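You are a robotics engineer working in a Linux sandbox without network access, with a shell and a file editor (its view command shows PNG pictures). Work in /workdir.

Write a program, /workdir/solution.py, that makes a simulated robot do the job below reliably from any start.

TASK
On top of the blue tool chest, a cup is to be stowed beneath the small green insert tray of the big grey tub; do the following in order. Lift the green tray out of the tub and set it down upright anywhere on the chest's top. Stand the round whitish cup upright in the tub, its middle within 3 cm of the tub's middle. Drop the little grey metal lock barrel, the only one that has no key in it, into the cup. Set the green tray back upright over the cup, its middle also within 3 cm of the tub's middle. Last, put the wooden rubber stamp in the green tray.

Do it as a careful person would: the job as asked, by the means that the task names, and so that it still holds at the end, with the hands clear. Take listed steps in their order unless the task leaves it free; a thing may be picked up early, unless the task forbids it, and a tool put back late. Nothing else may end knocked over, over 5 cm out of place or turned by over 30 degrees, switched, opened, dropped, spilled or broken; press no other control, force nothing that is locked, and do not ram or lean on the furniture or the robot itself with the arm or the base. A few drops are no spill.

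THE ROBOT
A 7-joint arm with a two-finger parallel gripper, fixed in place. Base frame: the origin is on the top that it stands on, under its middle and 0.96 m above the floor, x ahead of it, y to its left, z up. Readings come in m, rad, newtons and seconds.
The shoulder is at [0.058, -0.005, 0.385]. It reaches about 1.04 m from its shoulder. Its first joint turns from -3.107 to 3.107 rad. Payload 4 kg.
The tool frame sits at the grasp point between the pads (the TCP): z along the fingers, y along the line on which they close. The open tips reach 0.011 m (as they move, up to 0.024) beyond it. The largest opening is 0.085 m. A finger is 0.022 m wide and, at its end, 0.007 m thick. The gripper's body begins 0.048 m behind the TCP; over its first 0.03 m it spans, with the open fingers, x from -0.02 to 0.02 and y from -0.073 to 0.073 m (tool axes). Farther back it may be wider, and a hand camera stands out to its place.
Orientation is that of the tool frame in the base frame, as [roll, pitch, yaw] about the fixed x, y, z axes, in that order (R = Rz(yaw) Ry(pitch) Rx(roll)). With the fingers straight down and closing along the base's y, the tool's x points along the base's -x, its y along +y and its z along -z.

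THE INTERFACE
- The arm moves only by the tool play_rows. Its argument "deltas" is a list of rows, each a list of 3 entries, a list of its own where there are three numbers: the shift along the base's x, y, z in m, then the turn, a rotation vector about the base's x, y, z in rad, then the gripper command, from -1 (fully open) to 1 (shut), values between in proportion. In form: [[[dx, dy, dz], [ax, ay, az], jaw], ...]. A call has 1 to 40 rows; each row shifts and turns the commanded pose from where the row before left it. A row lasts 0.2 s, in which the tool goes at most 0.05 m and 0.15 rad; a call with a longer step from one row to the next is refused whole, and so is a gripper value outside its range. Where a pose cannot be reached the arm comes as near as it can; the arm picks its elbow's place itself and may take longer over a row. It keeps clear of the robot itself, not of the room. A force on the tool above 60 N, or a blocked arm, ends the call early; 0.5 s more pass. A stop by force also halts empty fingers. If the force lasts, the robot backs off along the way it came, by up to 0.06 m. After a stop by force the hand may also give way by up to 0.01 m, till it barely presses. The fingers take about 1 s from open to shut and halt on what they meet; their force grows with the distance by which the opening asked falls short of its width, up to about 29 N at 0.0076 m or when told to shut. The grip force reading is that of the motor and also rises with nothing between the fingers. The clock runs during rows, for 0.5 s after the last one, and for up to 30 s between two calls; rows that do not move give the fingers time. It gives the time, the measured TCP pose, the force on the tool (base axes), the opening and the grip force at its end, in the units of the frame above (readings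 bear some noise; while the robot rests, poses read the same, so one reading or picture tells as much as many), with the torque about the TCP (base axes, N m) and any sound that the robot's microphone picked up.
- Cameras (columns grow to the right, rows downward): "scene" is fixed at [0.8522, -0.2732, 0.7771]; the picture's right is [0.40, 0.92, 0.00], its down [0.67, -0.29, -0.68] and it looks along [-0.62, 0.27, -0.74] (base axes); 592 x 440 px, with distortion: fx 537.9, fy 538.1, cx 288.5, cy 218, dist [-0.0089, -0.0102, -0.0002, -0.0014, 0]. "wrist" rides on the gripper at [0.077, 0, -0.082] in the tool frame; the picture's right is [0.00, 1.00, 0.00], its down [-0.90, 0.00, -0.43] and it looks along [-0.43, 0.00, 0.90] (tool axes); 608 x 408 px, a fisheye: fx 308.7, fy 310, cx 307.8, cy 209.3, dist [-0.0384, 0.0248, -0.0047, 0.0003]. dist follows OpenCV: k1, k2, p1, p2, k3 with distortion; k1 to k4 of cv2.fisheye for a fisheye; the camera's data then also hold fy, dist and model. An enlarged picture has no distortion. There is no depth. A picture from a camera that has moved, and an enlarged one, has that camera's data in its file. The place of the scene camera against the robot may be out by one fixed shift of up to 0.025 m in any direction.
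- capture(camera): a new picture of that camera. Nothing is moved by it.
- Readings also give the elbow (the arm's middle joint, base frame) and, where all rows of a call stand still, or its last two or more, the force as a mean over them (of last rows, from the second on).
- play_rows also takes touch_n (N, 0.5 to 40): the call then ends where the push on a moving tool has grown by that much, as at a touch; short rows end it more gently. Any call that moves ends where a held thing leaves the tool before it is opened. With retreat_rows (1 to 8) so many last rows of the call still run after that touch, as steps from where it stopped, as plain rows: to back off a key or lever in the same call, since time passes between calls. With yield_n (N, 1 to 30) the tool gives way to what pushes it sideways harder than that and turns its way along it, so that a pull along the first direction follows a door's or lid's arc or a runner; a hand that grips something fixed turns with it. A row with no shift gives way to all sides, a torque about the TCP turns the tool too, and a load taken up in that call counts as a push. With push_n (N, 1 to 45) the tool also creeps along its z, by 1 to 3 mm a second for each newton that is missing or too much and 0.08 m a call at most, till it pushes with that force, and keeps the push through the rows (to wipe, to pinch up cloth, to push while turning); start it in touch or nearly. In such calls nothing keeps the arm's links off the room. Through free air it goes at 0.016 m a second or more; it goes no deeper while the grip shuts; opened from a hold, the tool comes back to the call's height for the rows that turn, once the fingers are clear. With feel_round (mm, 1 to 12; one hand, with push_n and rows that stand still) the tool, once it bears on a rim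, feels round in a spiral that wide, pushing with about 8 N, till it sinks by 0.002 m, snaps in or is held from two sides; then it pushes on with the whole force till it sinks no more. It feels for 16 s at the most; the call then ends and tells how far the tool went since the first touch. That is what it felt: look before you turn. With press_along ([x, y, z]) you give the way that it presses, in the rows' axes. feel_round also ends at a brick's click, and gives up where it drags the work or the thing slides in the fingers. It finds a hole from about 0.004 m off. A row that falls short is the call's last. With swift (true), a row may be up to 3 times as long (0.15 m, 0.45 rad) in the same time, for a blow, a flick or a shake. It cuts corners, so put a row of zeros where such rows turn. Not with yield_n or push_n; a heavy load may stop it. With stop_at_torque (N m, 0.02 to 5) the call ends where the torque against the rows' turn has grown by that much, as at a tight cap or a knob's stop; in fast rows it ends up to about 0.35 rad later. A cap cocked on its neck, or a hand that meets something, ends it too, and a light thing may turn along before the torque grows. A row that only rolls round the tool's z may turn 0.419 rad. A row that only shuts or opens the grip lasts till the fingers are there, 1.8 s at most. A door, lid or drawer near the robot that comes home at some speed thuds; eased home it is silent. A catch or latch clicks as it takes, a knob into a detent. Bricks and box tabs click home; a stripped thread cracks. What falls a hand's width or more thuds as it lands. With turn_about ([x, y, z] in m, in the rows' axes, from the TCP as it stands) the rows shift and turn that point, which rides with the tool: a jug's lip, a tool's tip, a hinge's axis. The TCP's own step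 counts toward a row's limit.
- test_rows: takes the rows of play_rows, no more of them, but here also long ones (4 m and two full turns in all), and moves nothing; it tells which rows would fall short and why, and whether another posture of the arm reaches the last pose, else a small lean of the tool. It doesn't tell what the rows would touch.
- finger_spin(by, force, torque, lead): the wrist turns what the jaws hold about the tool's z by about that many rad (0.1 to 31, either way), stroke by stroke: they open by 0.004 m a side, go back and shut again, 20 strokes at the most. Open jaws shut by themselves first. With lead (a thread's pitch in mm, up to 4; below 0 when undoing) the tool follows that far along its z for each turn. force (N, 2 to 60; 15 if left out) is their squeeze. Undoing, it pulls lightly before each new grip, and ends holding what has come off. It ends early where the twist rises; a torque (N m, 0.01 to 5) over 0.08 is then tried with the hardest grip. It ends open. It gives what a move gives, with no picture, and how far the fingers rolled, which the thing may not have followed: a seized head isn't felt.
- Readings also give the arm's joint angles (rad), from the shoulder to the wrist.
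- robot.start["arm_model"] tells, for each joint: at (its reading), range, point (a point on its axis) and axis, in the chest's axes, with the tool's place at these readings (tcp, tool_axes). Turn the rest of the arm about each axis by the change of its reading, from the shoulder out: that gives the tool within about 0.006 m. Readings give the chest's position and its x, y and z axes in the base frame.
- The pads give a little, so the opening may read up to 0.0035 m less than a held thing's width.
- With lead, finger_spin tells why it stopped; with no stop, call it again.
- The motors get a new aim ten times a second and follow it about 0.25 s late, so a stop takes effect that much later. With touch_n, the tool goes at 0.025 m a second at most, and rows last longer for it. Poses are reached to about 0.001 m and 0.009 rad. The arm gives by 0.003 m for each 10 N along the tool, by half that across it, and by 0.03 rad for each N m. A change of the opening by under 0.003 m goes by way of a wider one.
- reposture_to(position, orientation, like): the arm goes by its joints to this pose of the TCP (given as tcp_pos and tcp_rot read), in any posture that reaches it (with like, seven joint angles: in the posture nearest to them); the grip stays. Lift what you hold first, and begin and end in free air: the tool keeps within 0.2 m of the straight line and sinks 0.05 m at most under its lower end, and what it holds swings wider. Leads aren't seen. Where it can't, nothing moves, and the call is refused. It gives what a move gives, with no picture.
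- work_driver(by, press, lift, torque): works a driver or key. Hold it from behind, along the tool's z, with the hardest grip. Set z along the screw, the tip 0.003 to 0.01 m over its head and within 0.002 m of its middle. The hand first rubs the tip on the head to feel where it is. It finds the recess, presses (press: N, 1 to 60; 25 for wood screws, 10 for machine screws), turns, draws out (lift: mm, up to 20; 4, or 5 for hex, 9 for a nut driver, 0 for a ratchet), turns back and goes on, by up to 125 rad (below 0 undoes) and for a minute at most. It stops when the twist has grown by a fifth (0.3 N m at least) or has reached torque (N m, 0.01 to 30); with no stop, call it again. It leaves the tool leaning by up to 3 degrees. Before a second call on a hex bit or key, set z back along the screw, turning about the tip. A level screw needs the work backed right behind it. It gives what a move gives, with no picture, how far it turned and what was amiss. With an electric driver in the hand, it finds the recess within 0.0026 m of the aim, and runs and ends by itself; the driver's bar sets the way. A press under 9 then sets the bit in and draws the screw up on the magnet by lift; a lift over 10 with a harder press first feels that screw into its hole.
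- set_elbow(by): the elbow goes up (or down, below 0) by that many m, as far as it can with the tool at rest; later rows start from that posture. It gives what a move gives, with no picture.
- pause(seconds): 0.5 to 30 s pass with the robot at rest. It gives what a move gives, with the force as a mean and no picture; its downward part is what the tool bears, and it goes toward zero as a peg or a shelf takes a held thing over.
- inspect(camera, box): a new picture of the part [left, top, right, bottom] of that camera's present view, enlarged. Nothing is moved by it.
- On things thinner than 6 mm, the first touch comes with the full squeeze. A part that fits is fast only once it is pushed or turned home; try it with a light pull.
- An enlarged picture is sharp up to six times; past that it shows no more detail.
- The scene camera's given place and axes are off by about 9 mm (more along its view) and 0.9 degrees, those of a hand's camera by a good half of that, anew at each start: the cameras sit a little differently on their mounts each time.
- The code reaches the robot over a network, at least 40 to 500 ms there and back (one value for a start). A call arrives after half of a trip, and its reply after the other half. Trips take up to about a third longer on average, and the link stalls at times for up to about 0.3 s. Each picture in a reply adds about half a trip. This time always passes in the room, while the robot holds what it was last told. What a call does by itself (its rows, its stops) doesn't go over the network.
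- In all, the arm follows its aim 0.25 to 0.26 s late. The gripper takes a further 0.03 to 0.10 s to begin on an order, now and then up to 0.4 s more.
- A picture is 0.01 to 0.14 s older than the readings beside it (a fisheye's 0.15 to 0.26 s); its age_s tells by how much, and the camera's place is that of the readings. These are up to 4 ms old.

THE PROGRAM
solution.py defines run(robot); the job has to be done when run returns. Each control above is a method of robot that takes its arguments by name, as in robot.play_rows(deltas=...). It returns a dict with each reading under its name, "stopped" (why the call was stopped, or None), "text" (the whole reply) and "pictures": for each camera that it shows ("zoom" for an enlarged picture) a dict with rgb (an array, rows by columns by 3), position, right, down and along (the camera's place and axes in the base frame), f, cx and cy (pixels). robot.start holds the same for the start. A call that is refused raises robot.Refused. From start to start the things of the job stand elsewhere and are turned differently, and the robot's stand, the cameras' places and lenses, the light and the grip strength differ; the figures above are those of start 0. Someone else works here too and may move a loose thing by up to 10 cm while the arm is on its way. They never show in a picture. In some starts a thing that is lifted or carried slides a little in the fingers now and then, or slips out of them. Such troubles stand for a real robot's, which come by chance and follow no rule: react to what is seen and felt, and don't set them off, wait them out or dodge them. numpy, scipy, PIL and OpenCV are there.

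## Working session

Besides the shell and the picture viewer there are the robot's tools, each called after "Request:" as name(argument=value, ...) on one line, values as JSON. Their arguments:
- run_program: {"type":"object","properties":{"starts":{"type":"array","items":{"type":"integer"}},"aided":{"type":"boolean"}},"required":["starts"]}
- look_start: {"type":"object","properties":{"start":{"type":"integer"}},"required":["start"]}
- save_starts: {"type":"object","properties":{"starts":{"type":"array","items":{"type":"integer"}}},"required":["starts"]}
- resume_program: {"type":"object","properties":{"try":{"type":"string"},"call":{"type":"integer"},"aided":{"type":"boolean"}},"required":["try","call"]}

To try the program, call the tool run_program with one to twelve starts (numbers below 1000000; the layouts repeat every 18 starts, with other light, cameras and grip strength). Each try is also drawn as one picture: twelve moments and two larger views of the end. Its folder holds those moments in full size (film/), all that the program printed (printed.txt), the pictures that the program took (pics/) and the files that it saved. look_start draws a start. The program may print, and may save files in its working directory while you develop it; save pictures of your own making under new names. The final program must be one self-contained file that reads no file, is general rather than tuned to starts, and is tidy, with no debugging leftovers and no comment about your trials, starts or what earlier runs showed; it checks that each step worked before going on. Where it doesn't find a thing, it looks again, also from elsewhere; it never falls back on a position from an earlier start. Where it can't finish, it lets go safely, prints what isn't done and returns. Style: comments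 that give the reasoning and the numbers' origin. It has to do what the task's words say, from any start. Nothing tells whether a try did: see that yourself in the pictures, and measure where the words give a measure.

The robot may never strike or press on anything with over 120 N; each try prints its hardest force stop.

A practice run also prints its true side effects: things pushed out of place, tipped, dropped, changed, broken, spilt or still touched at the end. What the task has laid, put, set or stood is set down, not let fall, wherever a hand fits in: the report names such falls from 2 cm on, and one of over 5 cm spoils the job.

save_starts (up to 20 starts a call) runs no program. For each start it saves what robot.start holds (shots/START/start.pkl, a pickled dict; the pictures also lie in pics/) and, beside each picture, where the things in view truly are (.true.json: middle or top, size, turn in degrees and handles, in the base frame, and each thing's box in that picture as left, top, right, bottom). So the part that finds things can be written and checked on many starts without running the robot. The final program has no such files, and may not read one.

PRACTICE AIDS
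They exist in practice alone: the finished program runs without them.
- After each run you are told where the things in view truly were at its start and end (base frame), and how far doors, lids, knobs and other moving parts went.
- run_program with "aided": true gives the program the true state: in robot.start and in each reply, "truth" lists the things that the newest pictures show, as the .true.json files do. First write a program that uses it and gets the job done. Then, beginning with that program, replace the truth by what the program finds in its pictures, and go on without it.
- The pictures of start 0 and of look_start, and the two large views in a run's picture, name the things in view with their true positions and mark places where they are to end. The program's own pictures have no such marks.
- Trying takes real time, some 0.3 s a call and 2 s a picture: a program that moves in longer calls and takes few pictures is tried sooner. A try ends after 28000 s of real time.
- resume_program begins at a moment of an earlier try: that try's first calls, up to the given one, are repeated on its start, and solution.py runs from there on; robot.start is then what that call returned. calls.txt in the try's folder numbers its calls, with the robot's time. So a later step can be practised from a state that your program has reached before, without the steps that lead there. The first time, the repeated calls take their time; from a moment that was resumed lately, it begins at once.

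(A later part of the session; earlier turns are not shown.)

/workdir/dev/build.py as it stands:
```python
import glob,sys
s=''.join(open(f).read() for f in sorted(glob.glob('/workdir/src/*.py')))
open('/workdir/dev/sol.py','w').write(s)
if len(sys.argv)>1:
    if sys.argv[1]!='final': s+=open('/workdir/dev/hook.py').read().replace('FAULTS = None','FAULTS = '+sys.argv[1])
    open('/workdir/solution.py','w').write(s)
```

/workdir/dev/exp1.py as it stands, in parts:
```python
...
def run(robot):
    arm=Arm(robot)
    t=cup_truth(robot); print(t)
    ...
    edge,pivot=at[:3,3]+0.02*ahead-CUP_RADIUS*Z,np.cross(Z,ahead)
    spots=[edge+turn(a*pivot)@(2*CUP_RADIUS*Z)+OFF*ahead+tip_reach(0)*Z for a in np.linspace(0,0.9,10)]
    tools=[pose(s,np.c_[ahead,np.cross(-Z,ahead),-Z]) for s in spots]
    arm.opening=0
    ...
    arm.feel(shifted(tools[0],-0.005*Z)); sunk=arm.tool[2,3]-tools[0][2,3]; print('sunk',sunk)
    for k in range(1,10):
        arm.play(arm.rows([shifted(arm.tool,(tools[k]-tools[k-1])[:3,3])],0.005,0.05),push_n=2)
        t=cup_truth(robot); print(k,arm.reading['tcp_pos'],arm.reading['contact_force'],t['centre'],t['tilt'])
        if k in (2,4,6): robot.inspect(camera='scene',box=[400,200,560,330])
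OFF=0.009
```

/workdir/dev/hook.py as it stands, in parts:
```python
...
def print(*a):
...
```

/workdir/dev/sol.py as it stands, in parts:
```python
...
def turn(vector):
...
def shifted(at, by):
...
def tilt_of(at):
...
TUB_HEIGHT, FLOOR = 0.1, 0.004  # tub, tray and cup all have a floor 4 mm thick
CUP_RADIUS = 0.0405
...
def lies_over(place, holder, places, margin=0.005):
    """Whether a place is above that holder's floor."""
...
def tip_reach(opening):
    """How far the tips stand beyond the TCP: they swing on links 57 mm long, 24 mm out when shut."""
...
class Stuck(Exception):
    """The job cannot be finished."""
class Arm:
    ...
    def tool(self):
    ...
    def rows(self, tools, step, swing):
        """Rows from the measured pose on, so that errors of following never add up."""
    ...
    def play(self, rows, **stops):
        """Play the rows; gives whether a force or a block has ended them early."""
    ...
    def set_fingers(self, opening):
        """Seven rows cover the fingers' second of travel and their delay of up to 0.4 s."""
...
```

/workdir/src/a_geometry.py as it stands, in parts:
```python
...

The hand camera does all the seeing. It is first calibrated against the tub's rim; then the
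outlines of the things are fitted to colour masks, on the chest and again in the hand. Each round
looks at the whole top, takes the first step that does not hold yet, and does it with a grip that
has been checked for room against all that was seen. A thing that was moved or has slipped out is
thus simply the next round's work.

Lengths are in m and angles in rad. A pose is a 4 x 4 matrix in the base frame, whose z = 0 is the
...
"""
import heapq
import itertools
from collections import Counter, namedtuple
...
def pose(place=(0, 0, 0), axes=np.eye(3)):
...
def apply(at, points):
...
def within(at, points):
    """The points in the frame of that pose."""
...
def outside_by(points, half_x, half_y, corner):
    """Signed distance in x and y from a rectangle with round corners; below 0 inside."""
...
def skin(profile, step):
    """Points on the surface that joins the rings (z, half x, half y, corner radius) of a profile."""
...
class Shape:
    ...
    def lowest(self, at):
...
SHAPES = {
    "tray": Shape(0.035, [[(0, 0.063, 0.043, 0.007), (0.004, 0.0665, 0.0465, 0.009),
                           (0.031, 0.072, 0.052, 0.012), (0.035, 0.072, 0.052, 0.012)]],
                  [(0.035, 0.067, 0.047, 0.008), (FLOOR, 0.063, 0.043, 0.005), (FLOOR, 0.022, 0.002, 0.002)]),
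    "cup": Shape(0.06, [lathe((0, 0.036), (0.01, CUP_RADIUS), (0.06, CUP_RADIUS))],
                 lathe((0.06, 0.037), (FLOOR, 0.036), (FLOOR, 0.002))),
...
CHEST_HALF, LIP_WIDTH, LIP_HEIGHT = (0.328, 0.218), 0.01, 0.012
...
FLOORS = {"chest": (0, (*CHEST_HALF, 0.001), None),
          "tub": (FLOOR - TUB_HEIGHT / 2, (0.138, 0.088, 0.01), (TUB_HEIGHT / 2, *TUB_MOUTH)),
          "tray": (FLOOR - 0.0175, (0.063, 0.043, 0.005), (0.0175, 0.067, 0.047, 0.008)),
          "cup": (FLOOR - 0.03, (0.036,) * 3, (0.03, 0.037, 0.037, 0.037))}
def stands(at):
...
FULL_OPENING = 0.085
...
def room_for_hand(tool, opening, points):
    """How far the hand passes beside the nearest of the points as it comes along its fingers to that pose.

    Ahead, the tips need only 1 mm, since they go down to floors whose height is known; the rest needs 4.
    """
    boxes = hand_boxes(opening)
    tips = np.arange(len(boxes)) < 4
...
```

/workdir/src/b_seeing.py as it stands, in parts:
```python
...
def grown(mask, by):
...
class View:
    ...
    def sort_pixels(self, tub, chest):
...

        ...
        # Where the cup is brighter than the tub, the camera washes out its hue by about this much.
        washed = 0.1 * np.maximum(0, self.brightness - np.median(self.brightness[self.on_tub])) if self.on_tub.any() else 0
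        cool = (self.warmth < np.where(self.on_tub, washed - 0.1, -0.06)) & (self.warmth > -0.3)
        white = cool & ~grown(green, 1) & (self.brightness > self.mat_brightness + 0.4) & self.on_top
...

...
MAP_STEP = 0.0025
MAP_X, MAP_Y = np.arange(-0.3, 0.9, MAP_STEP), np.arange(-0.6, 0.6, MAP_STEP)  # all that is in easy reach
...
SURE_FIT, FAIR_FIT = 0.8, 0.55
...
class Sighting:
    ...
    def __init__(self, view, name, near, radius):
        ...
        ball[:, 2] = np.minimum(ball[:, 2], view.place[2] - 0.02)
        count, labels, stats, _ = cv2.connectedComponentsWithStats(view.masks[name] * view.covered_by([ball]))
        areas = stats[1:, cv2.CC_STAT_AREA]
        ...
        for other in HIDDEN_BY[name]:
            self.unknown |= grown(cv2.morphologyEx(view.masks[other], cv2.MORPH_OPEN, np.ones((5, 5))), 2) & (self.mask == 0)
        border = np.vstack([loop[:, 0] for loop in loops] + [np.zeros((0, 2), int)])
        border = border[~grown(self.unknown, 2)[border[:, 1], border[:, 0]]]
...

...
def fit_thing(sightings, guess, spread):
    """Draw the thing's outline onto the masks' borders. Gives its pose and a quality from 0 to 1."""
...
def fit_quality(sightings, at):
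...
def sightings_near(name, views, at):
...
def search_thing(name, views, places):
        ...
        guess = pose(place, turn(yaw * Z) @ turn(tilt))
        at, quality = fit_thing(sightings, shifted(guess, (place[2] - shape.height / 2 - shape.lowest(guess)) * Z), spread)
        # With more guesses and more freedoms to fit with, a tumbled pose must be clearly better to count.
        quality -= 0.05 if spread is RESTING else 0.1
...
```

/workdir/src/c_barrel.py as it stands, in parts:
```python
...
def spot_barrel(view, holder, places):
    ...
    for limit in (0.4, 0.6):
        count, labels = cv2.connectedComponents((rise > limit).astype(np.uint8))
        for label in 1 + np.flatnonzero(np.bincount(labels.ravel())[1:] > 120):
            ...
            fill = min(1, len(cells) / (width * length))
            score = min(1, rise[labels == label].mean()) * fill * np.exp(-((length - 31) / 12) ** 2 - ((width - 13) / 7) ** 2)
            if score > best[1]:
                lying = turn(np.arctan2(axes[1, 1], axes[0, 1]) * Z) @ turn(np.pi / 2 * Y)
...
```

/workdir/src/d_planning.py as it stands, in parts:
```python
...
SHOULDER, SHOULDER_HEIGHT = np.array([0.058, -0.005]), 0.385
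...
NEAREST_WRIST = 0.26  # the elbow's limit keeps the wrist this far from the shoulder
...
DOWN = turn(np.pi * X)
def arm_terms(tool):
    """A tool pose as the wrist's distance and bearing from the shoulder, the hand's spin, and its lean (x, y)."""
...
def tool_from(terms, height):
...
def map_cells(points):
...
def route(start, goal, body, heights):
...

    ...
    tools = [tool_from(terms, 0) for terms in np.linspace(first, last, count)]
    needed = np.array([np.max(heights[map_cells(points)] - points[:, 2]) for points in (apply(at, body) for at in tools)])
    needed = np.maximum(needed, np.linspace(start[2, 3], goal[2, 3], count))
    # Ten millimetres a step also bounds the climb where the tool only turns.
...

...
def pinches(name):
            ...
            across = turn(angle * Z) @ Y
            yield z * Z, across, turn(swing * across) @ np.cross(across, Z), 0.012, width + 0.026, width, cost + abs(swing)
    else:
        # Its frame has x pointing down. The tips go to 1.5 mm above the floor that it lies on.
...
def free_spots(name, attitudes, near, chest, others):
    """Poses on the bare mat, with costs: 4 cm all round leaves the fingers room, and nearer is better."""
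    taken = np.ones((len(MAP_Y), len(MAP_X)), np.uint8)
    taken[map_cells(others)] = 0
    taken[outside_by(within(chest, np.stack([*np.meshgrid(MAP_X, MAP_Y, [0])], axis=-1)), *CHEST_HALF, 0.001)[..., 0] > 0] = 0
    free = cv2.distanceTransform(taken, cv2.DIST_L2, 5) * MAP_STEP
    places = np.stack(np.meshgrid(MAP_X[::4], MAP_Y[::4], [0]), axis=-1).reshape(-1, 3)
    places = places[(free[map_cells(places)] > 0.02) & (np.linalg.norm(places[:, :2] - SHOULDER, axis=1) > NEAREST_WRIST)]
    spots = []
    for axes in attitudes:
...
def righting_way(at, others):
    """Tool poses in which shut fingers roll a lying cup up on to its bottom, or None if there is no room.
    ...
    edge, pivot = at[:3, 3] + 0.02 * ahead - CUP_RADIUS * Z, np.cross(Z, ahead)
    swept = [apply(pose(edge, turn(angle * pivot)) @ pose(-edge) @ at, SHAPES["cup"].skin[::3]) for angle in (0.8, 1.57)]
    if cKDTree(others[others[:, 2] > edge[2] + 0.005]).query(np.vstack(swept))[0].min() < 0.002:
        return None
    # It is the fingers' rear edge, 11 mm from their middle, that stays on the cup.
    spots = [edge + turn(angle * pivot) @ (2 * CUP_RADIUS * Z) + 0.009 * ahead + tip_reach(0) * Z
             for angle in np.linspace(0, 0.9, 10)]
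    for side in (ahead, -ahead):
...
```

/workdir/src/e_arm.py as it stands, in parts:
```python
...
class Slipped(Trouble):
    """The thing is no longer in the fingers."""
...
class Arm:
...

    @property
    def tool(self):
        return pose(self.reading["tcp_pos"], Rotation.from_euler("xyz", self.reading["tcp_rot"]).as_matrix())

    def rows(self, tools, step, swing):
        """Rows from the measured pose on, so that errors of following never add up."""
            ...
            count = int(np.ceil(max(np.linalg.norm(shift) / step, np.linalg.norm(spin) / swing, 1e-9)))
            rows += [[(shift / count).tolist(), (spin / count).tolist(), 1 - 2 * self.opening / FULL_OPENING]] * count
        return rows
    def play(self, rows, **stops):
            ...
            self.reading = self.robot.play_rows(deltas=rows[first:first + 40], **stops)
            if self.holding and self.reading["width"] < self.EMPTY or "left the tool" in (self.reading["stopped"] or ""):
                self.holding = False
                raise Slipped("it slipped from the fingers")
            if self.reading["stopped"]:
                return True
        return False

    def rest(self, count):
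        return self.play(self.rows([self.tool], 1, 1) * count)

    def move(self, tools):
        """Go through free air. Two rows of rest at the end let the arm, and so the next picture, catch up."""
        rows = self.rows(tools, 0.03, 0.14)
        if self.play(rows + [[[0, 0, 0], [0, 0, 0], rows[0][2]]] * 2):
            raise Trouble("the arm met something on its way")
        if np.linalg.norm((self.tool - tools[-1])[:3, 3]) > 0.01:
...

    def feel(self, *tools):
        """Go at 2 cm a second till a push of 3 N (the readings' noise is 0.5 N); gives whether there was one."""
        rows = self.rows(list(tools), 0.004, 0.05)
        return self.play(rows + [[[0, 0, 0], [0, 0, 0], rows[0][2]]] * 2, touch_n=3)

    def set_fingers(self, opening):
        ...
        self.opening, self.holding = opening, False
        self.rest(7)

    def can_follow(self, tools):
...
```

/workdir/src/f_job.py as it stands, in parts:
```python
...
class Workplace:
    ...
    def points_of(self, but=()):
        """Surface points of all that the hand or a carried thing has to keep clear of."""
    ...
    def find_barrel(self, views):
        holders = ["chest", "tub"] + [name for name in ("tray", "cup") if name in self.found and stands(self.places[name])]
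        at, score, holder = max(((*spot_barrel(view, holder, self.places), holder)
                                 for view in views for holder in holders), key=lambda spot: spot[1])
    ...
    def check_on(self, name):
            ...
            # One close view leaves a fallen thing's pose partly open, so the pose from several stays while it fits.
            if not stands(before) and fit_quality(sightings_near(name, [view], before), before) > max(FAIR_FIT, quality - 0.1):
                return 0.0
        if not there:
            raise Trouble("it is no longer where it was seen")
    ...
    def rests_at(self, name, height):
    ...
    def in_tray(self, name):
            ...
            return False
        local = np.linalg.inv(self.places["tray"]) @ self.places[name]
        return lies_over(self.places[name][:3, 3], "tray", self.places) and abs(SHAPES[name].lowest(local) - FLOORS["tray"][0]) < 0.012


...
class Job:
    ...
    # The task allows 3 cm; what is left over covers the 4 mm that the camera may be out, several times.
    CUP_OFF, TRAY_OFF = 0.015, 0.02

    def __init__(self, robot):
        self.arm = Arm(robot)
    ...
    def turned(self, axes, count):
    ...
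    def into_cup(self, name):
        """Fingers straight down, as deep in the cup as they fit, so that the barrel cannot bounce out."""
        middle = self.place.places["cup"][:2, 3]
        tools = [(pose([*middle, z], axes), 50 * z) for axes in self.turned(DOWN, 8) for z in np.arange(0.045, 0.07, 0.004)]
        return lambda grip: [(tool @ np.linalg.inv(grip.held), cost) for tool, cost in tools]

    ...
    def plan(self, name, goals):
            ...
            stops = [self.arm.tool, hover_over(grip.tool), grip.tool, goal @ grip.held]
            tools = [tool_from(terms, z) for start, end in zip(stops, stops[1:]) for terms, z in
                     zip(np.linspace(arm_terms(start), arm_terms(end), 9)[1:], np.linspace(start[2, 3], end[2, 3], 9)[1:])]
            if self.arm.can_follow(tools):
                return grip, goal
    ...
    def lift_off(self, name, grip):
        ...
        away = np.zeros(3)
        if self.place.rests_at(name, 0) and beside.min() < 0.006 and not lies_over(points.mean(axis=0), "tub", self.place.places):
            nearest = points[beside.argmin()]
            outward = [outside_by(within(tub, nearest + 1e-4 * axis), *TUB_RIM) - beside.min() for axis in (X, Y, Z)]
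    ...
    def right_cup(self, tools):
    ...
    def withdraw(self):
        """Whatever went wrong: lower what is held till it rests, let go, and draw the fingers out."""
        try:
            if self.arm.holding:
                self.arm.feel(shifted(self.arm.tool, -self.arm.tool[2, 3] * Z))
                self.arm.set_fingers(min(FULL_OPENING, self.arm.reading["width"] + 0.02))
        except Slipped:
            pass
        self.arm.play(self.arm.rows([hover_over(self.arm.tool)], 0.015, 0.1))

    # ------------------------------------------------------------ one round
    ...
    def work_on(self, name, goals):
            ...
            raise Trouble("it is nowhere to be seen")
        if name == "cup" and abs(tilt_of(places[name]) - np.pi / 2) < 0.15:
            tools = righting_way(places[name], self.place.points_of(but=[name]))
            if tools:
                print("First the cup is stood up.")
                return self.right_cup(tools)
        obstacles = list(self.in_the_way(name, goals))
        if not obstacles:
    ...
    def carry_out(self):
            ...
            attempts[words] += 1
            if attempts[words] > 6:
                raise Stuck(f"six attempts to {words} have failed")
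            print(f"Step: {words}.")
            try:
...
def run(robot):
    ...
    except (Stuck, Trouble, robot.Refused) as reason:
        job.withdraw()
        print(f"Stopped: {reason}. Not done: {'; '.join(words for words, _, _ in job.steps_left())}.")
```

Request:
resume_program(try="011_start16", call=47, aided=true)

```text
start 16: the program ran to its end; ended at 163 s after 24 calls; force stops 0; side effects: spare pot tipped; picture: runs/019_start16/film.png
truly, at the start (base frame, m): parts tray middle [0.395, 0.06, 0.022], turned 180.0 degrees; tool chest top top [0.23, -0.04, 0.0], turned 180.0 degrees; spare pot middle [0.489, -0.117, 0.03], turned 72.0 degrees; key tote top [0.395, 0.06, 0.004], turned -90.0 degrees; torn-seal barrel middle [0.267, -0.221, 0.006], turned 177.0 degrees; rubber stamp middle [0.523, -0.23, 0.039], turned 89.0 degrees; key tote middle [0.395, 0.06, 0.05], turned -90.0 degrees
truly, at the end (base frame, m): parts tray middle [0.298, -0.129, 0.018], turned -180.0 degrees; tool chest top top [0.23, -0.04, 0.0], turned 180.0 degrees; spare pot middle [0.452, -0.19, 0.041], turned 177.0 degrees; key tote top [0.395, 0.06, 0.004], turned -90.0 degrees; torn-seal barrel middle [0.267, -0.221, 0.006], turned 177.0 degrees; rubber stamp middle [0.523, -0.23, 0.039], turned 89.0 degrees; key tote middle [0.395, 0.06, 0.05], turned -90.0 degrees
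{'name': 'spare pot', 'centre': [0.453, -0.184, 0.041], 'size': [0.082, 0.08, 0.06], 'yaw': 177.0, 'tilt': 90, 'foot_top_z': [-0.007, 0.09]}
[ 5.23359562e-02  9.98629535e-01 -2.22044605e-16]
sunk -0.001383330883073547
1 [0.454, -0.1475, 0.1033] [0.3, -0.1, 1.5] [0.453, -0.18, 0.042] 84
2 [0.4532, -0.1395, 0.1015] [-0.1, -0.4, -0.2] [0.452, -0.19, 0.041] 90
3 [0.4545, -0.1319, 0.098] [0.8, 0.0, -0.5] [0.452, -0.19, 0.041] 90
4 [0.455, -0.1244, 0.0936] [-0.2, -0.5, -0.2] [0.452, -0.19, 0.041] 90
5 [0.4548, -0.1173, 0.0885] [0.1, 0.1, -0.5] [0.452, -0.19, 0.041] 90
6 [0.4555, -0.1107, 0.0825] [0.3, 0.0, 0.1] [0.452, -0.19, 0.041] 90
7 [0.4561, -0.1037, 0.0755] [0.3, -0.6, 0.5] [0.452, -0.19, 0.041] 90
8 [0.4567, -0.0973, 0.0686] [0.3, -1.0, 0.9] [0.452, -0.19, 0.041] 90
9 [0.4569, -0.0927, 0.0605] [-0.5, -0.4, 0.0] [0.452, -0.19, 0.041] 90
```

```bash
cd /workdir && python3 - <<'E'
s=open('dev/exp1.py').read()
s=s.replace("turn(a*pivot)@(2*CUP_RADIUS*Z)+OFF*ahead","turn(a*pivot)@(2*CUP_RADIUS*Z-OFF*ahead)+0.011*ahead").replace("OFF=0.009","OFF=0.009").replace("        if k in (2,4,6): robot.inspect(camera='scene',box=[400,200,560,330])\n","")
open('dev/exp1.py','w').write(s)
E
cat dev/sol.py dev/exp1.py > solution.py
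```

```text
(no output)
```

Request:
resume_program(try="011_start16", call=47, aided=true)

```text
start 16: the program ran to its end; ended at 162 s after 21 calls; force stops 0; side effects: spare pot tipped; picture: runs/020_start16/film.png
truly, at the start (base frame, m): parts tray middle [0.395, 0.06, 0.022], turned 180.0 degrees; tool chest top top [0.23, -0.04, 0.0], turned 180.0 degrees; spare pot middle [0.489, -0.117, 0.03], turned 72.0 degrees; key tote top [0.395, 0.06, 0.004], turned -90.0 degrees; torn-seal barrel middle [0.267, -0.221, 0.006], turned 177.0 degrees; rubber stamp middle [0.523, -0.23, 0.039], turned 89.0 degrees; key tote middle [0.395, 0.06, 0.05], turned -90.0 degrees
truly, at the end (base frame, m): parts tray middle [0.298, -0.129, 0.018], turned -180.0 degrees; tool chest top top [0.23, -0.04, 0.0], turned 180.0 degrees; spare pot middle [0.451, -0.194, 0.041], turned 178.0 degrees; key tote top [0.395, 0.06, 0.004], turned -90.0 degrees; torn-seal barrel middle [0.267, -0.221, 0.006], turned 177.0 degrees; rubber stamp middle [0.523, -0.23, 0.039], turned 89.0 degrees; key tote middle [0.395, 0.06, 0.05], turned -90.0 degrees
{'name': 'spare pot', 'centre': [0.453, -0.184, 0.041], 'size': [0.082, 0.08, 0.06], 'yaw': 177.0, 'tilt': 90, 'foot_top_z': [-0.007, 0.09]}
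[ 5.23359562e-02  9.98629535e-01 -2.22044605e-16]
sunk -0.001383330883073547
1 [0.454, -0.1546, 0.104] [-0.1, -0.2, 2.1] [0.453, -0.18, 0.042] 84
2 [0.4542, -0.1458, 0.1036] [-0.1, -0.1, 0.5] [0.453, -0.176, 0.043] 78
3 [0.4548, -0.1376, 0.1025] [-1.8, 1.0, 2.5] [0.454, -0.171, 0.044] 72
4 [0.455, -0.1298, 0.0997] [1.4, 0.1, -0.2] [0.452, -0.18, 0.044] 77
5 [0.455, -0.1229, 0.0962] [0.0, 0.1, -0.5] [0.451, -0.194, 0.041] 90
6 [0.4566, -0.1154, 0.0907] [0.3, 0.0, 0.1] [0.451, -0.194, 0.041] 90
7 [0.4561, -0.1088, 0.085] [0.4, -0.6, 0.5] [0.451, -0.194, 0.041] 90
8 [0.4567, -0.1014, 0.0788] [0.3, -1.0, 0.9] [0.451, -0.194, 0.041] 90
9 [0.4569, -0.0954, 0.0717] [-0.7, -0.4, 0.2] [0.451, -0.194, 0.041] 90
```

```bash
cd /workdir && cat dev/p2.py dev/vw.py; cat dev/p3.py | head -40
```

```text
import sys; sys.path.insert(0,'dev')
from vw import *
f=lambda at: f"{np.round(at[:3,3],3).tolist()} axis {np.round(at[:3,2],2).tolist()}"
name=sys.argv[1]
for a in sys.argv[2:]:
    d,i=a.split(':'); V,e,L=stock(d,int(i))
    class R: start=e['last']
    j=Job(R); j.arm.can_follow=lambda t:True; j.place.places=dict(e['places']); j.place.found=set(e['found'])|{name}
    j.place.places[name]=search_thing(name,V,e['places'])[0]; print(a,f(j.place.places[name]))
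    for k in range(3):
        t0=time.time(); r=j.plan(name,j.into_tub); w='tub'
        if not r: r=j.plan(name,j.aside); w='aside'
        print('   ',w,'%.0fs'%(time.time()-t0),r and f"w {r[0].width} o {r[0].opening} grip {f(r[0].tool)} bend {wrist_bend(r[0].tool):.2f} -> {f(r[1])} tool {np.round((r[1]@r[0].held)[:3,2],2)} bend {wrist_bend(r[1]@r[0].held):.2f}",flush=True)
        if not r or w=='tub': break
        j.place.places[name]=r[1]
import sys; sys.path.insert(0,'dev')
from t1 import *
from t4 import draw
def stock(d,i):
    """views and state of the stock-taking that ended at picture i"""
    L=pickle.load(open('runs/'+d+'/log.pkl','rb')); e=L[i]; V=[mk(x,e['mount']) for x in L[i-e['stock']+1:i+1]]
    for v in V: v.find_hues(e['grey']); v.sort_pixels(e['places']['tub'],e['places']['chest'])
    return V,e,L
if __name__=='__main__':
    ims=[];lab=[]
    for a in sys.argv[1:]:
        d,i,n=a.split(':'); V,e,L=stock(d,int(i)); at=e['places'][n]
        for v in V[:4]:
            s=Sighting(v,n,at[:3,3],SHAPES[n].radius+0.02); im=draw(s,at)
            if im.size: ims.append(im); lab.append(f"{a} {fit_quality([s],at):.2f} {'/'.join(map(str,s.support(at)))}")
    cv2.imwrite('/tmp/m.png',mont(ims,4,400,340,lab))
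import sys; sys.path.insert(0,'dev')
from vw import *
for a in sys.argv[1:]:
    d,i=a.split(':'); V,e,L=stock(d,int(i))
    class R: start=e['last']
    j=Job(R); j.place.places=dict(e['places']); at=search_thing('cup',V,e['places'])[0]
    own=apply(at,SHAPES['cup'].skin); others=j.place.points_of(but=['cup']); print(a)
    for g in [g for g in grips('cup',at) if g.width>0.05 and lean_of(g.tool)<0.4][::2]:
        print('  lean %.0f'%np.degrees(lean_of(g.tool)),g.opening,np.round(g.tool[:3,3],3),'own %.3f'%room_for_hand(g.tool,g.opening,own),'others %.3f'%room_for_hand(g.tool,g.opening,others))
```

```bash
cd /workdir && python3 - <<'E'
s=open('dev/exp1.py').read()
s=s.replace("push_n=2","push_n=1").replace("OFF=0.009","OFF=0.006")
s=s.replace("    for k in range(1,10):\n        arm.play(arm.rows([shifted(arm.tool,(tools[k]-tools[k-1])[:3,3])],0.005,0.05),push_n=1)","    for k in (9,):\n        arm.play(arm.rows([shifted(t,(sunk+0.0005)*Z) for t in tools[1:]],0.003,0.05),push_n=1)")
open('dev/exp1.py','w').write(s)
E
cat dev/sol.py dev/exp1.py > solution.py; OMP_NUM_THREADS=1 python3 dev/p2.py cup 018_start16:5
```

```text
018_start16:5 [0.455, -0.184, 0.04] axis [-0.07, -1.0, -0.0]
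    tub 0s w 0.06 o 0.085 grip [0.455, -0.184, 0.084] axis [0.0, 0.0, -1.0] bend 0.44 -> [0.435, 0.061, 0.045] axis [1.0, 0.0, 0.0] tool [ 0.  0. -1.] bend 0.32
```

Request:
resume_program(try="011_start16", call=47, aided=true)

```text
start 16: the program ran to its end; ended at 153 s after 5 calls; force stops 0; side effects: spare pot tipped; picture: runs/021_start16/film.png
truly, at the start (base frame, m): parts tray middle [0.395, 0.06, 0.022], turned 180.0 degrees; tool chest top top [0.23, -0.04, 0.0], turned 180.0 degrees; spare pot middle [0.489, -0.117, 0.03], turned 72.0 degrees; key tote top [0.395, 0.06, 0.004], turned -90.0 degrees; torn-seal barrel middle [0.267, -0.221, 0.006], turned 177.0 degrees; rubber stamp middle [0.523, -0.23, 0.039], turned 89.0 degrees; key tote middle [0.395, 0.06, 0.05], turned -90.0 degrees
truly, at the end (base frame, m): parts tray middle [0.298, -0.129, 0.018], turned -180.0 degrees; tool chest top top [0.23, -0.04, 0.0], turned 180.0 degrees; spare pot middle [0.453, -0.186, 0.04], turned 177.0 degrees; key tote top [0.395, 0.06, 0.004], turned -90.0 degrees; torn-seal barrel middle [0.267, -0.221, 0.006], turned 177.0 degrees; rubber stamp middle [0.523, -0.23, 0.039], turned 89.0 degrees; key tote middle [0.395, 0.06, 0.05], turned -90.0 degrees
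{'name': 'spare pot', 'centre': [0.453, -0.184, 0.041], 'size': [0.082, 0.08, 0.06], 'yaw': 177.0, 'tilt': 90, 'foot_top_z': [-0.007, 0.09]}
[ 5.23359562e-02  9.98629535e-01 -2.22044605e-16]
sunk -0.001283330883073544
9 [0.4574, -0.0936, 0.0679] [0.1, -0.2, 1.1] [0.453, -0.186, 0.04] 90
```

```bash
cd /workdir && python3 - <<'E'
p='src/f_job.py'; s=open(p).read()
old='''        if name == "cup" and abs(tilt_of(places[name]) - np.pi / 2) < 0.15:
            tools = righting_way(places[name], self.place.points_of(but=[name]))
            if tools:
                print("First the cup is stood up.")
                return self.right_cup(tools)
'''
new='''        # Rolling the cup up needs the hold of the tub's floor: on the mat its foot slides away.
        if name == "cup" and self.place.rests_at(name, FLOOR) and abs(tilt_of(places[name]) - np.pi / 2) < 0.15:
            tools = righting_way(places[name], self.place.points_of(but=[name]))
            if tools and lies_over(places[name][:3, 3], "tub", places):
                print("First the cup is stood up.")
                return self.right_cup(tools)
'''
new='''        # Rolling the cup up needs the hold of the tub's floor: on the mat its foot slides away.
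        at = places[name]
        if name == "cup" and abs(tilt_of(at) - np.pi / 2) < 0.15 and lies_over(at[:3, 3], "tub", places):
            tools = righting_way(at, self.place.points_of(but=[name]))
            if tools:
                print("First the cup is stood up.")
                return self.right_cup(tools)
'''
assert old in s
open(p,'w').write(s.replace(old,new))
p='src/d_planning.py'; s=open(p).read()
old='''    # It is the fingers' rear edge, 11 mm from their middle, that stays on the cup.
    spots = [edge + turn(angle * pivot) @ (2 * CUP_RADIUS * Z) + 0.009 * ahead + tip_reach(0) * Z
'''
new='''    # It is the fingers' rear edge, 11 mm from their middle, that stays on the cup; it overlaps the wall by 4 mm.
    spots = [edge + turn(angle * pivot) @ (2 * CUP_RADIUS * Z - 0.004 * ahead) + 0.011 * ahead + tip_reach(0) * Z
'''
assert old in s
open(p,'w').write(s.replace(old,new))
E
python3 dev/build.py "dict(done=['tray'])"
```

```text
(no output)
```

Request:
resume_program(try="011_start16", call=47, aided=true)

```text
start 16: the program ran to its end; ended at 460 s after 110 calls; force stops 0; side effects: none; picture: runs/022_start16/film.png
truly, at the start (base frame, m): parts tray middle [0.395, 0.06, 0.022], turned 180.0 degrees; tool chest top top [0.23, -0.04, 0.0], turned 180.0 degrees; spare pot middle [0.489, -0.117, 0.03], turned 72.0 degrees; key tote top [0.395, 0.06, 0.004], turned -90.0 degrees; torn-seal barrel middle [0.267, -0.221, 0.006], turned 177.0 degrees; rubber stamp middle [0.523, -0.23, 0.039], turned 89.0 degrees; key tote middle [0.395, 0.06, 0.05], turned -90.0 degrees
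truly, at the end (base frame, m): parts tray middle [0.394, 0.062, 0.082], turned -180.0 degrees; tool chest top top [0.23, -0.04, 0.0], turned 180.0 degrees; spare pot middle [0.396, 0.06, 0.034], turned -121.0 degrees; rubber stamp middle [0.395, 0.057, 0.107], turned 121.0 degrees; key tote middle [0.395, 0.06, 0.05], turned -90.0 degrees
truly, parts that move: top tool chest drawer slides from 0 (shut) to 375 (open) mm: 0 at the start, 0 to 0 on the way, 0 at the end; grease pump slides from 0 (shut) to 22 (open) mm: -0 at the start, -0 to -0 on the way, -0 at the end
First the cup is stood up.
The cup: it is no longer where it was seen.
Done: the cup with the barrel is under the tray, and the stamp is in the tray.
```

```bash
cd /workdir && cut -c1-210 runs/022_start16/log.txt | grep -v "spot_barrel\|fit_tub\|  tub \|  tray \|  stamp \|  barrel \|refit_thing tray\|refit_thing stamp\|picture" | sed -n 8,75p
```

```text
STOCK 4 views 2.9s found ['barrel', 'cup', 'stamp', 'tray'] chest
      cup [0.454, -0.184, 0.04] yaw -3 tilt 90  ERR [1, 0, -1] true tilt 90
  [9] t169.0 rows 18 tcp [0.4196, 0.0607, 0.2498] [-3.138, -0.002, 0.002] w 0.0848 F [0.0, 0.1, -0.1]  
  [11] t173.4 rows 15 tcp [0.4388, -0.1455, 0.248] [3.138, 0.001, 0.004] w 0.0848 F [0.3, -1.0, 0.9]  
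    search_thing cup q 0.83
STOCK 6 views 3.9s found ['barrel', 'cup', 'stamp', 'tray'] chest
      cup [0.455, -0.184, 0.04] yaw -4 tilt 90  ERR [2, 0, -1] true tilt 90
MOUNT [ 0.0031  0.0057 -0.      0.0062  0.0138  0.0075] chest [0.233, -0.038, 0.0] yaw 0 tilt 0
PRINT Step: stand the cup in the tub.
PLAN cup into_tub 0.3s grip [0.455, -0.184, 0.084] yaw -4 tilt 180 open 0.085 cost 0.04 goal [0.435, 0.061, 0.045] yaw 90 tilt 90 tool [0.435, 0.061, 0.088] yaw 90 tilt 180
  [14] t180.7 rows 8 tcp [0.4523, -0.1829, 0.1524] [3.14, 0.0, -0.063] w 0.0848 F [0.1, 0.3, 0.0]  
    refit_thing cup q 0.92
CHECK cup moved 0.0 [0.455, -0.184, 0.04] yaw -4 tilt 90  ERR [2, 0, -1] true tilt 90
  [16] t185.0 rows 15 T tcp [0.4561, -0.1845, 0.1008] [3.14, 0.0, -0.071] w 0.0848 F [0.3, 0.1, 0.2]  
    refit_thing cup q 0.91
CHECK cup moved 0.0 [0.455, -0.184, 0.04] yaw -4 tilt 90  ERR [2, 0, -1] true tilt 90
  [18] t187.9 rows 7 T tcp [0.4553, -0.1832, 0.084] [-3.138, 0.0, -0.064] w 0.0848 F [-0.1, -0.1, 0.4]  
  [19] t190.7 rows 7 tcp [0.4554, -0.1832, 0.0843] [-3.138, 0.0, -0.064] w 0.0598 F [0.0, -0.4, 0.6]  
  [20] t195.0 rows 17 tcp [0.4348, 0.0618, 0.1584] [3.14, -0.002, 1.579] w 0.0595 F [-0.5, 0.4, -0.6]  
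  [21] t199.7 rows 23 T tcp [0.4349, 0.06, 0.0907] [3.142, -0.003, 1.578] w 0.0595 F [-0.1, 0.2, 1.1] stopped in row 19: the force on the tool changed by as much as was asked; the commanded pose now lies on the
  [22] t202.2 rows 7 tcp [0.4341, 0.0603, 0.0906] [3.142, -0.002, 1.578] w 0.0853 F [0.8, 0.1, 0.3]  
  [23] t203.8 rows 4 tcp [0.4358, 0.0595, 0.1525] [3.14, -0.002, 1.578] w 0.0853 F [-0.5, -0.3, -0.1]  
  [24] t206.4 rows 9 tcp [0.3951, 0.0336, 0.2776] [-3.138, 0.003, 1.569] w 0.0853 F [-0.2, -0.3, 0.5]  
  [26] t213.1 rows 27 tcp [0.3949, -0.1377, 0.2793] [3.138, 0.0, -1.579] w 0.0853 F [-0.1, -0.2, 0.3]  
    search_thing cup q 0.91
STOCK 2 views 1.4s found ['barrel', 'cup', 'stamp', 'tray'] chest
      cup [0.442, 0.06, 0.044] yaw 91 tilt 90  ERR [2, 2, 0] true tilt 90
  [28] t220.7 rows 25 tcp [0.4183, 0.062, 0.2493] [-3.14, 0.004, 0.003] w 0.0853 F [-0.3, 0.9, 0.0]  
  [30] t225.1 rows 15 tcp [0.4387, -0.1472, 0.2542] [3.141, -0.005, 0.005] w 0.0853 F [-0.2, 0.6, -0.1]  
    search_thing cup q 0.74
STOCK 4 views 2.6s found ['barrel', 'cup', 'stamp', 'tray'] chest
      cup [0.441, 0.06, 0.044] yaw 91 tilt 90  ERR [1, 2, 0] true tilt 90
PRINT Step: stand the cup in the tub.
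PRINT First the cup is stood up.
  [32] t233.1 rows 15 tcp [0.413, 0.0593, 0.1658] [3.138, 0.0, 0.021] w 0.0 F [-0.3, -0.4, -0.2]  
    refit_thing cup q 0.67
CHECK cup moved 0.0 [0.441, 0.06, 0.044] yaw 91 tilt 90  ERR [1, 2, 0] true tilt 90
  [34] t237.8 rows 18 T tcp [0.4142, 0.0605, 0.1079] [-3.141, 0.0, 0.026] w 0.0 F [-0.1, -0.7, 0.2] stopped in row 17: the force on the tool changed by as much as was asked; the commanded pose now lies on the r
  [35] t242.3 rows 18 tcp [0.3488, 0.0574, 0.0763] [-3.141, 0.0, 0.026] w 0.0 F [0.0, -1.1, -0.4]  
  [36] t244.5 rows 7 tcp [0.3297, 0.0587, 0.1618] [-3.141, 0.0, 0.026] w 0.0 F [-0.6, -1.2, -0.5]  
  [37] t250.2 rows 18 tcp [0.3953, 0.0329, 0.2795] [3.14, 0.0, 1.565] w 0.0849 F [-0.1, -0.6, -0.3]  
  [39] t256.9 rows 27 tcp [0.3941, -0.1389, 0.2792] [-3.14, 0.0, -1.566] w 0.0849 F [0.3, -0.3, 0.2]  
    search_thing cup q 0.80
STOCK 2 views 1.4s found ['barrel', 'cup', 'stamp', 'tray'] chest
      cup [0.427, 0.057, 0.034] yaw -3 tilt 0  ERR [1, 2, 0] true tilt 0
PRINT Step: stand the cup in the tub.
PLAN cup into_tub 0.2s grip [0.394, 0.078, 0.058] yaw 57 tilt 180 open 0.03 cost 0.08 goal [0.395, 0.061, 0.034] yaw 0 tilt 0 tool [0.362, 0.08, 0.058] yaw 60 tilt 180
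  [42] t268.4 rows 38 tcp [0.3957, 0.0772, 0.1492] [-3.141, 0.0, 0.998] w 0.0305 F [-0.8, 0.0, -0.6]  
    refit_thing cup q 0.97
CHECK cup moved 2.1 [0.427, 0.056, 0.034] yaw -1 tilt 0  ERR [1, 1, 0] true tilt 0
  [44] t272.8 rows 15 T tcp [0.393, 0.0799, 0.0986] [-3.142, 0.0, 0.989] w 0.0305 F [0.2, -0.6, -0.2]  
    refit_thing cup q 0.10
PRINT The cup: it is no longer where it was seen.
  [46] t275.0 rows 4 tcp [0.3954, 0.079, 0.1596] [3.14, 0.0, 0.989] w 0.0305 F [0.2, 0.0, 0.2]  
  [47] t278.8 rows 11 tcp [0.3938, 0.0347, 0.2828] [3.14, -0.004, 1.569] w 0.0853 F [-0.1, -0.2, 1.1]  
  [49] t285.5 rows 27 tcp [0.3958, -0.138, 0.2787] [-3.136, -0.001, -1.569] w 0.0853 F [0.8, -0.6, -0.2]  
    refit_thing cup q 0.12
    search_thing cup q 0.74
STOCK 2 views 1.3s found ['barrel', 'cup', 'stamp', 'tray'] chest
      cup [0.469, 0.102, 0.034] yaw -2 tilt 0  ERR [0, 1, 0] true tilt 0
PRINT Step: stand the cup in the tub.
PLAN cup into_tub 0.4s grip [0.478, 0.064, 0.058] yaw 13 tilt 180 open 0.03 cost 0.01 goal [0.395, 0.061, 0.034] yaw 45 tilt 0 tool [0.429, 0.042, 0.058] yaw 60 tilt 180
  [52] t294.8 rows 27 tcp [0.4781, 0.0644, 0.1487] [3.137, 0.003, 0.232] w 0.0299 F [-0.1, -1.2, 0.2]  
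    refit_thing cup q 0.95
CHECK cup moved 1.0 [0.469, 0.102, 0.034] yaw 3 tilt 0  ERR [0, 1, 0] true tilt 0
  [54] t299.1 rows 15 T tcp [0.4768, 0.0635, 0.0995] [3.141, 0.003, 0.225] w 0.0299 F [0.6, 0.9, 0.4]  
    refit_thing cup q 0.96
CHECK cup moved 2.1 [0.469, 0.102, 0.034] yaw -5 tilt 0  ERR [0, 1, 0] true tilt 0
```

```bash
cd /workdir && python3 dev/build.py && awk 'length>120{print FILENAME":"FNR": "length}' src/*.py; python3 -m pyflakes dev/sol.py 2>&1 | head; python3 - <<'E'
import ast,re
s=open('/workdir/dev/sol.py').read(); t=ast.parse(s)
names=[n.name for n in ast.walk(t) if isinstance(n,(ast.FunctionDef,ast.ClassDef))]
for n in t.body:
    if isinstance(n,ast.Assign):
        for x in ast.walk(n.targets[0]):
            if isinstance(x,ast.Name): names.append(x.id)
print([n for n in names if len(re.findall(r'\b%s\b'%n,s))<2])
for f in ast.walk(t):
    if isinstance(f,ast.FunctionDef):
        st={x.id for x in ast.walk(f) if isinstance(x,ast.Name) and isinstance(x.ctx,ast.Store)}|{a.arg for a in f.args.args}
        ld={x.id for x in ast.walk(f) if isinstance(x,ast.Name) and isinstance(x.ctx,ast.Load)}
        u=st-ld-{'_','self'}
        if u: print(f.name,u)
E
```

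```text
src/b_seeing.py:125: 123
src/b_seeing.py:302: 125
src/b_seeing.py:425: 123
src/c_barrel.py:52: 126
src/d_planning.py:82: 122
src/d_planning.py:126: 123
src/d_planning.py:201: 126
src/d_planning.py:204: 122
src/d_planning.py:227: 121
src/e_arm.py:41: 121
src/f_job.py:126: 123
src/f_job.py:144: 127
src/f_job.py:163: 135
src/f_job.py:242: 124
src/f_job.py:268: 123
src/f_job.py:312: 130
python3.13: No module named pyflakes
[]
spot_barrel {'count'}
__init__ {'count'}
into_cup {'name'}
```

```bash
cd /workdir && cat > dev/rep.py <<'E'
def rep(p,*pairs):
    p='/workdir/src/'+p; s=open(p).read()
    for old,new in zip(pairs[::2],pairs[1::2]):
        assert s.count(old)==1,(p,s.count(old),old)
        s=s.replace(old,new)
    open(p,'w').write(s)
E
python3 - <<'E'
import sys; sys.path.insert(0,'/workdir/dev')
from rep import rep
rep('a_geometry.py',
'''The hand camera does all the seeing. It is first calibrated against the tub's rim; then the
outlines of the things are fitted to colour masks, on the chest and again in the hand. Each round
looks at the whole top, takes the first step that does not hold yet, and does it with a grip that
has been checked for room against all that was seen. A thing that was moved or has slipped out is
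thus simply the next round's work.
''','''The hand camera does all the seeing. It is first calibrated against the tub's rim; then the
outlines of the things are fitted to colour masks. Each round looks at the whole top, takes the
first step that does not hold yet, and does it with a grip that has been checked for room against
all that was seen. A thing is looked at again on the way to it, and is set down by touch. One that
was moved or has slipped out is thus simply the next round's work.
''',
'''    """How far the hand passes beside the nearest of the points as it comes along its fingers to that pose.

    Ahead, the tips need only 1 mm, since they go down to floors whose height is known; the rest needs 4.
''','''    """How far the hand passes beside the nearest of the points as it comes along its fingers to that pose.

    Gives -1 if it would dip into the chest's top. Ahead, the tips need only 1 mm of room, since they go
    down to floors whose height is known; the rest of the hand needs 4.
''')
rep('b_seeing.py',
'''        washed = 0.1 * np.maximum(0, self.brightness - np.median(self.brightness[self.on_tub])) if self.on_tub.any() else 0
''','''        tub_brightness = np.median(self.brightness[self.on_tub]) if self.on_tub.any() else np.inf
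        washed = 0.1 * np.maximum(0, self.brightness - tub_brightness)
''',
'''        count, labels, stats, _ = cv2''','''        _, labels, stats, _ = cv2''',
'''            self.unknown |= grown(cv2.morphologyEx(view.masks[other], cv2.MORPH_OPEN, np.ones((5, 5))), 2) & (self.mask == 0)
''','''            solid = cv2.morphologyEx(view.masks[other], cv2.MORPH_OPEN, np.ones((5, 5)))
            self.unknown |= grown(solid, 2) & (self.mask == 0)
''',
'''        at, quality = fit_thing(sightings, shifted(guess, (place[2] - shape.height / 2 - shape.lowest(guess)) * Z), spread)
''','''        guess = shifted(guess, (place[2] - shape.height / 2 - shape.lowest(guess)) * Z)
        at, quality = fit_thing(sightings, guess, spread)
''')
rep('c_barrel.py',
'count, labels = cv2','_, labels = cv2',
'''            score = min(1, rise[labels == label].mean()) * fill * np.exp(-((length - 31) / 12) ** 2 - ((width - 13) / 7) ** 2)
''','''            sized = np.exp(-((length - 31) / 12) ** 2 - ((width - 13) / 7) ** 2)  # its rounded edges fade by 1 mm
            score = min(1, rise[labels == label].mean()) * fill * sized
''')
rep('d_planning.py',
'''    needed = np.array([np.max(heights[map_cells(points)] - points[:, 2]) for points in (apply(at, body) for at in tools)])
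''','''    needed = [np.max(heights[map_cells(points)] - points[:, 2]) for points in (apply(at, body) for at in tools)]
''',
'''            yield z * Z, across, turn(swing * across) @ np.cross(across, Z), 0.012, width + 0.026, width, cost + abs(swing)
''','''            along = turn(swing * across) @ np.cross(across, Z)
            yield z * Z, across, along, 0.012, width + 0.026, width, cost + abs(swing)
''',
'''    taken = np.ones((len(MAP_Y), len(MAP_X)), np.uint8)
    taken[map_cells(others)] = 0
    taken[outside_by(within(chest, np.stack([*np.meshgrid(MAP_X, MAP_Y, [0])], axis=-1)), *CHEST_HALF, 0.001)[..., 0] > 0] = 0
    free = cv2.distanceTransform(taken, cv2.DIST_L2, 5) * MAP_STEP
    places = np.stack(np.meshgrid(MAP_X[::4], MAP_Y[::4], [0]), axis=-1).reshape(-1, 3)
    places = places[(free[map_cells(places)] > 0.02) & (np.linalg.norm(places[:, :2] - SHOULDER, axis=1) > NEAREST_WRIST)]
''','''    grid = np.stack(np.meshgrid(MAP_X, MAP_Y, [0]), axis=-1)[:, :, 0]
    bare = (outside_by(within(chest, grid), *CHEST_HALF, 0.001) <= 0).astype(np.uint8)
    bare[map_cells(others)] = 0
    free = cv2.distanceTransform(bare, cv2.DIST_L2, 5) * MAP_STEP
    places = grid[::4, ::4][free[::4, ::4] > 0.02]
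    places = places[np.linalg.norm(places[:, :2] - SHOULDER, axis=1) > NEAREST_WRIST]
''',
'''    swept = [apply(pose(edge, turn(angle * pivot)) @ pose(-edge) @ at, SHAPES["cup"].skin[::3]) for angle in (0.8, 1.57)]
''','''    wall = apply(at, SHAPES["cup"].skin[::3]) - edge
    swept = [apply(pose(edge, turn(angle * pivot)), wall) for angle in (0.8, 1.57)]
''')
rep('e_arm.py',
'''            if self.holding and self.reading["width"] < self.EMPTY or "left the tool" in (self.reading["stopped"] or ""):
                self.holding = False
                raise Slipped("it slipped from the fingers")
            if self.reading["stopped"]:
''','''            stopped = self.reading["stopped"] or ""
            if (self.holding and self.reading["width"] < self.EMPTY) or "left the tool" in stopped:
                self.holding = False
                raise Slipped("it slipped from the fingers")
            if stopped:
''',
'''    def rest(self, count):
        return self.play(self.rows([self.tool], 1, 1) * count)

''','''    def rest(self, count):
        return [[[0, 0, 0], [0, 0, 0], self.jaw]] * count

''',
'''    def rows(self, tools''','''    @property
    def jaw(self):
        return 1 - 2 * self.opening / FULL_OPENING

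    def rows(self, tools''',
'''(spin / count).tolist(), 1 - 2 * self.opening / FULL_OPENING]]''','''(spin / count).tolist(), self.jaw]]''',
'''        rows = self.rows(tools, 0.03, 0.14)
        if self.play(rows + [[[0, 0, 0], [0, 0, 0], rows[0][2]]] * 2):
''','''        if self.play(self.rows(tools, 0.03, 0.14) + self.rest(2)):
''',
'''    def feel(self, *tools):''','''    def feel(self, tool):''',
'''        rows = self.rows(list(tools), 0.004, 0.05)
        return self.play(rows + [[[0, 0, 0], [0, 0, 0], rows[0][2]]] * 2, touch_n=3)
''','''        return self.play(self.rows([tool], 0.004, 0.05) + self.rest(2), touch_n=3)
''',
'''        self.rest(7)
''','''        self.play(self.rest(7))
''')
rep('f_job.py',
'''        holders = ["chest", "tub"] + [name for name in ("tray", "cup") if name in self.found and stands(self.places[name])]
''','''        holders = ["chest", "tub"] + [name for name in self.found & {"tray", "cup"} if stands(self.places[name])]
''',
'''            if not stands(before) and fit_quality(sightings_near(name, [view], before), before) > max(FAIR_FIT, quality - 0.1):
                return 0.0
''','''            still = fit_quality(sightings_near(name, [view], before), before)
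            if not stands(before) and still > max(FAIR_FIT, quality - 0.1):
                return 0.0
''',
'''        local = np.linalg.inv(self.places["tray"]) @ self.places[name]
        return lies_over(self.places[name][:3, 3], "tray", self.places) and abs(SHAPES[name].lowest(local) - FLOORS["tray"][0]) < 0.012
''','''        over_floor = SHAPES[name].lowest(np.linalg.inv(self.places["tray"]) @ self.places[name]) - FLOORS["tray"][0]
        return lies_over(self.places[name][:3, 3], "tray", self.places) and abs(over_floor) < 0.012
''',
'''        middle = self.place.places["cup"][:2, 3]
        tools = [(pose([*middle, z], axes), 50 * z) for axes in self.turned(DOWN, 8) for z in np.arange(0.045, 0.07, 0.004)]
''','''        middle, heights = self.place.places["cup"][:2, 3], np.arange(0.045, 0.07, 0.004)
        tools = [(pose([*middle, z], axes), 50 * z) for axes in self.turned(DOWN, 8) for z in heights]
''',
'''            tools = [tool_from(terms, z) for start, end in zip(stops, stops[1:]) for terms, z in
                     zip(np.linspace(arm_terms(start), arm_terms(end), 9)[1:], np.linspace(start[2, 3], end[2, 3], 9)[1:])]
''','''            stops = [np.r_[arm_terms(stop), stop[2, 3]] for stop in stops]
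            tools = [tool_from(terms[:-1], terms[-1])
                     for start, end in zip(stops, stops[1:]) for terms in np.linspace(start, end, 9)[1:]]
''',
'''        if self.place.rests_at(name, 0) and beside.min() < 0.006 and not lies_over(points.mean(axis=0), "tub", self.place.places):
''','''        if self.place.rests_at(name, 0) and 0 < beside.mean() and beside.min() < 0.006:
''')
E
python3 dev/build.py; awk 'length>120{print FILENAME":"FNR": "length}' src/*.py; OMP_NUM_THREADS=1 python3 dev/p2.py cup 018_start16:5
```

```text
018_start16:5 [0.455, -0.184, 0.04] axis [-0.07, -1.0, -0.0]
    tub 0s w 0.06 o 0.085 grip [0.455, -0.184, 0.084] axis [0.0, 0.0, -1.0] bend 0.44 -> [0.435, 0.061, 0.045] axis [1.0, 0.0, 0.0] tool [ 0.  0. -1.] bend 0.32
```

```bash
cd /workdir && python3 - <<'E'
import sys; sys.path.insert(0,'/workdir/dev')
from rep import rep
rep('a_geometry.py','import heapq\n','import contextlib\nimport heapq\n')
rep('f_job.py',
'''        try:
            if self.arm.holding:
                self.arm.feel(shifted(self.arm.tool, -self.arm.tool[2, 3] * Z))
                self.arm.set_fingers(min(FULL_OPENING, self.arm.reading["width"] + 0.02))
        except Slipped:
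            pass
''','''        if self.arm.holding:
            with contextlib.suppress(Slipped):
                self.arm.feel(shifted(self.arm.tool, -self.arm.tool[2, 3] * Z))
                self.arm.set_fingers(min(FULL_OPENING, self.arm.reading["width"] + 0.02))
''',
'''            if attempts[words] > 6:
                raise Stuck(f"six attempts to {words} have failed")
''','''            if attempts[words] > self.ROUNDS:
                raise Stuck(f"{self.ROUNDS} rounds did not suffice to {words}")
''',
'''    CUP_OFF, TRAY_OFF = 0.015, 0.02
''','''    CUP_OFF, TRAY_OFF = 0.015, 0.02
    ROUNDS = 10  # for one step; a fallen cup alone can take four: clear, carry, roll up, centre
''',
'''        job.withdraw()
        print(f"Stopped''','''        with contextlib.suppress(Trouble, robot.Refused):
            job.withdraw()
        print(f"Stopped''')
E
python3 dev/build.py "dict(slip=['barrel'],n=1,move=0,seed=1)"
```

```text
(no output)
```

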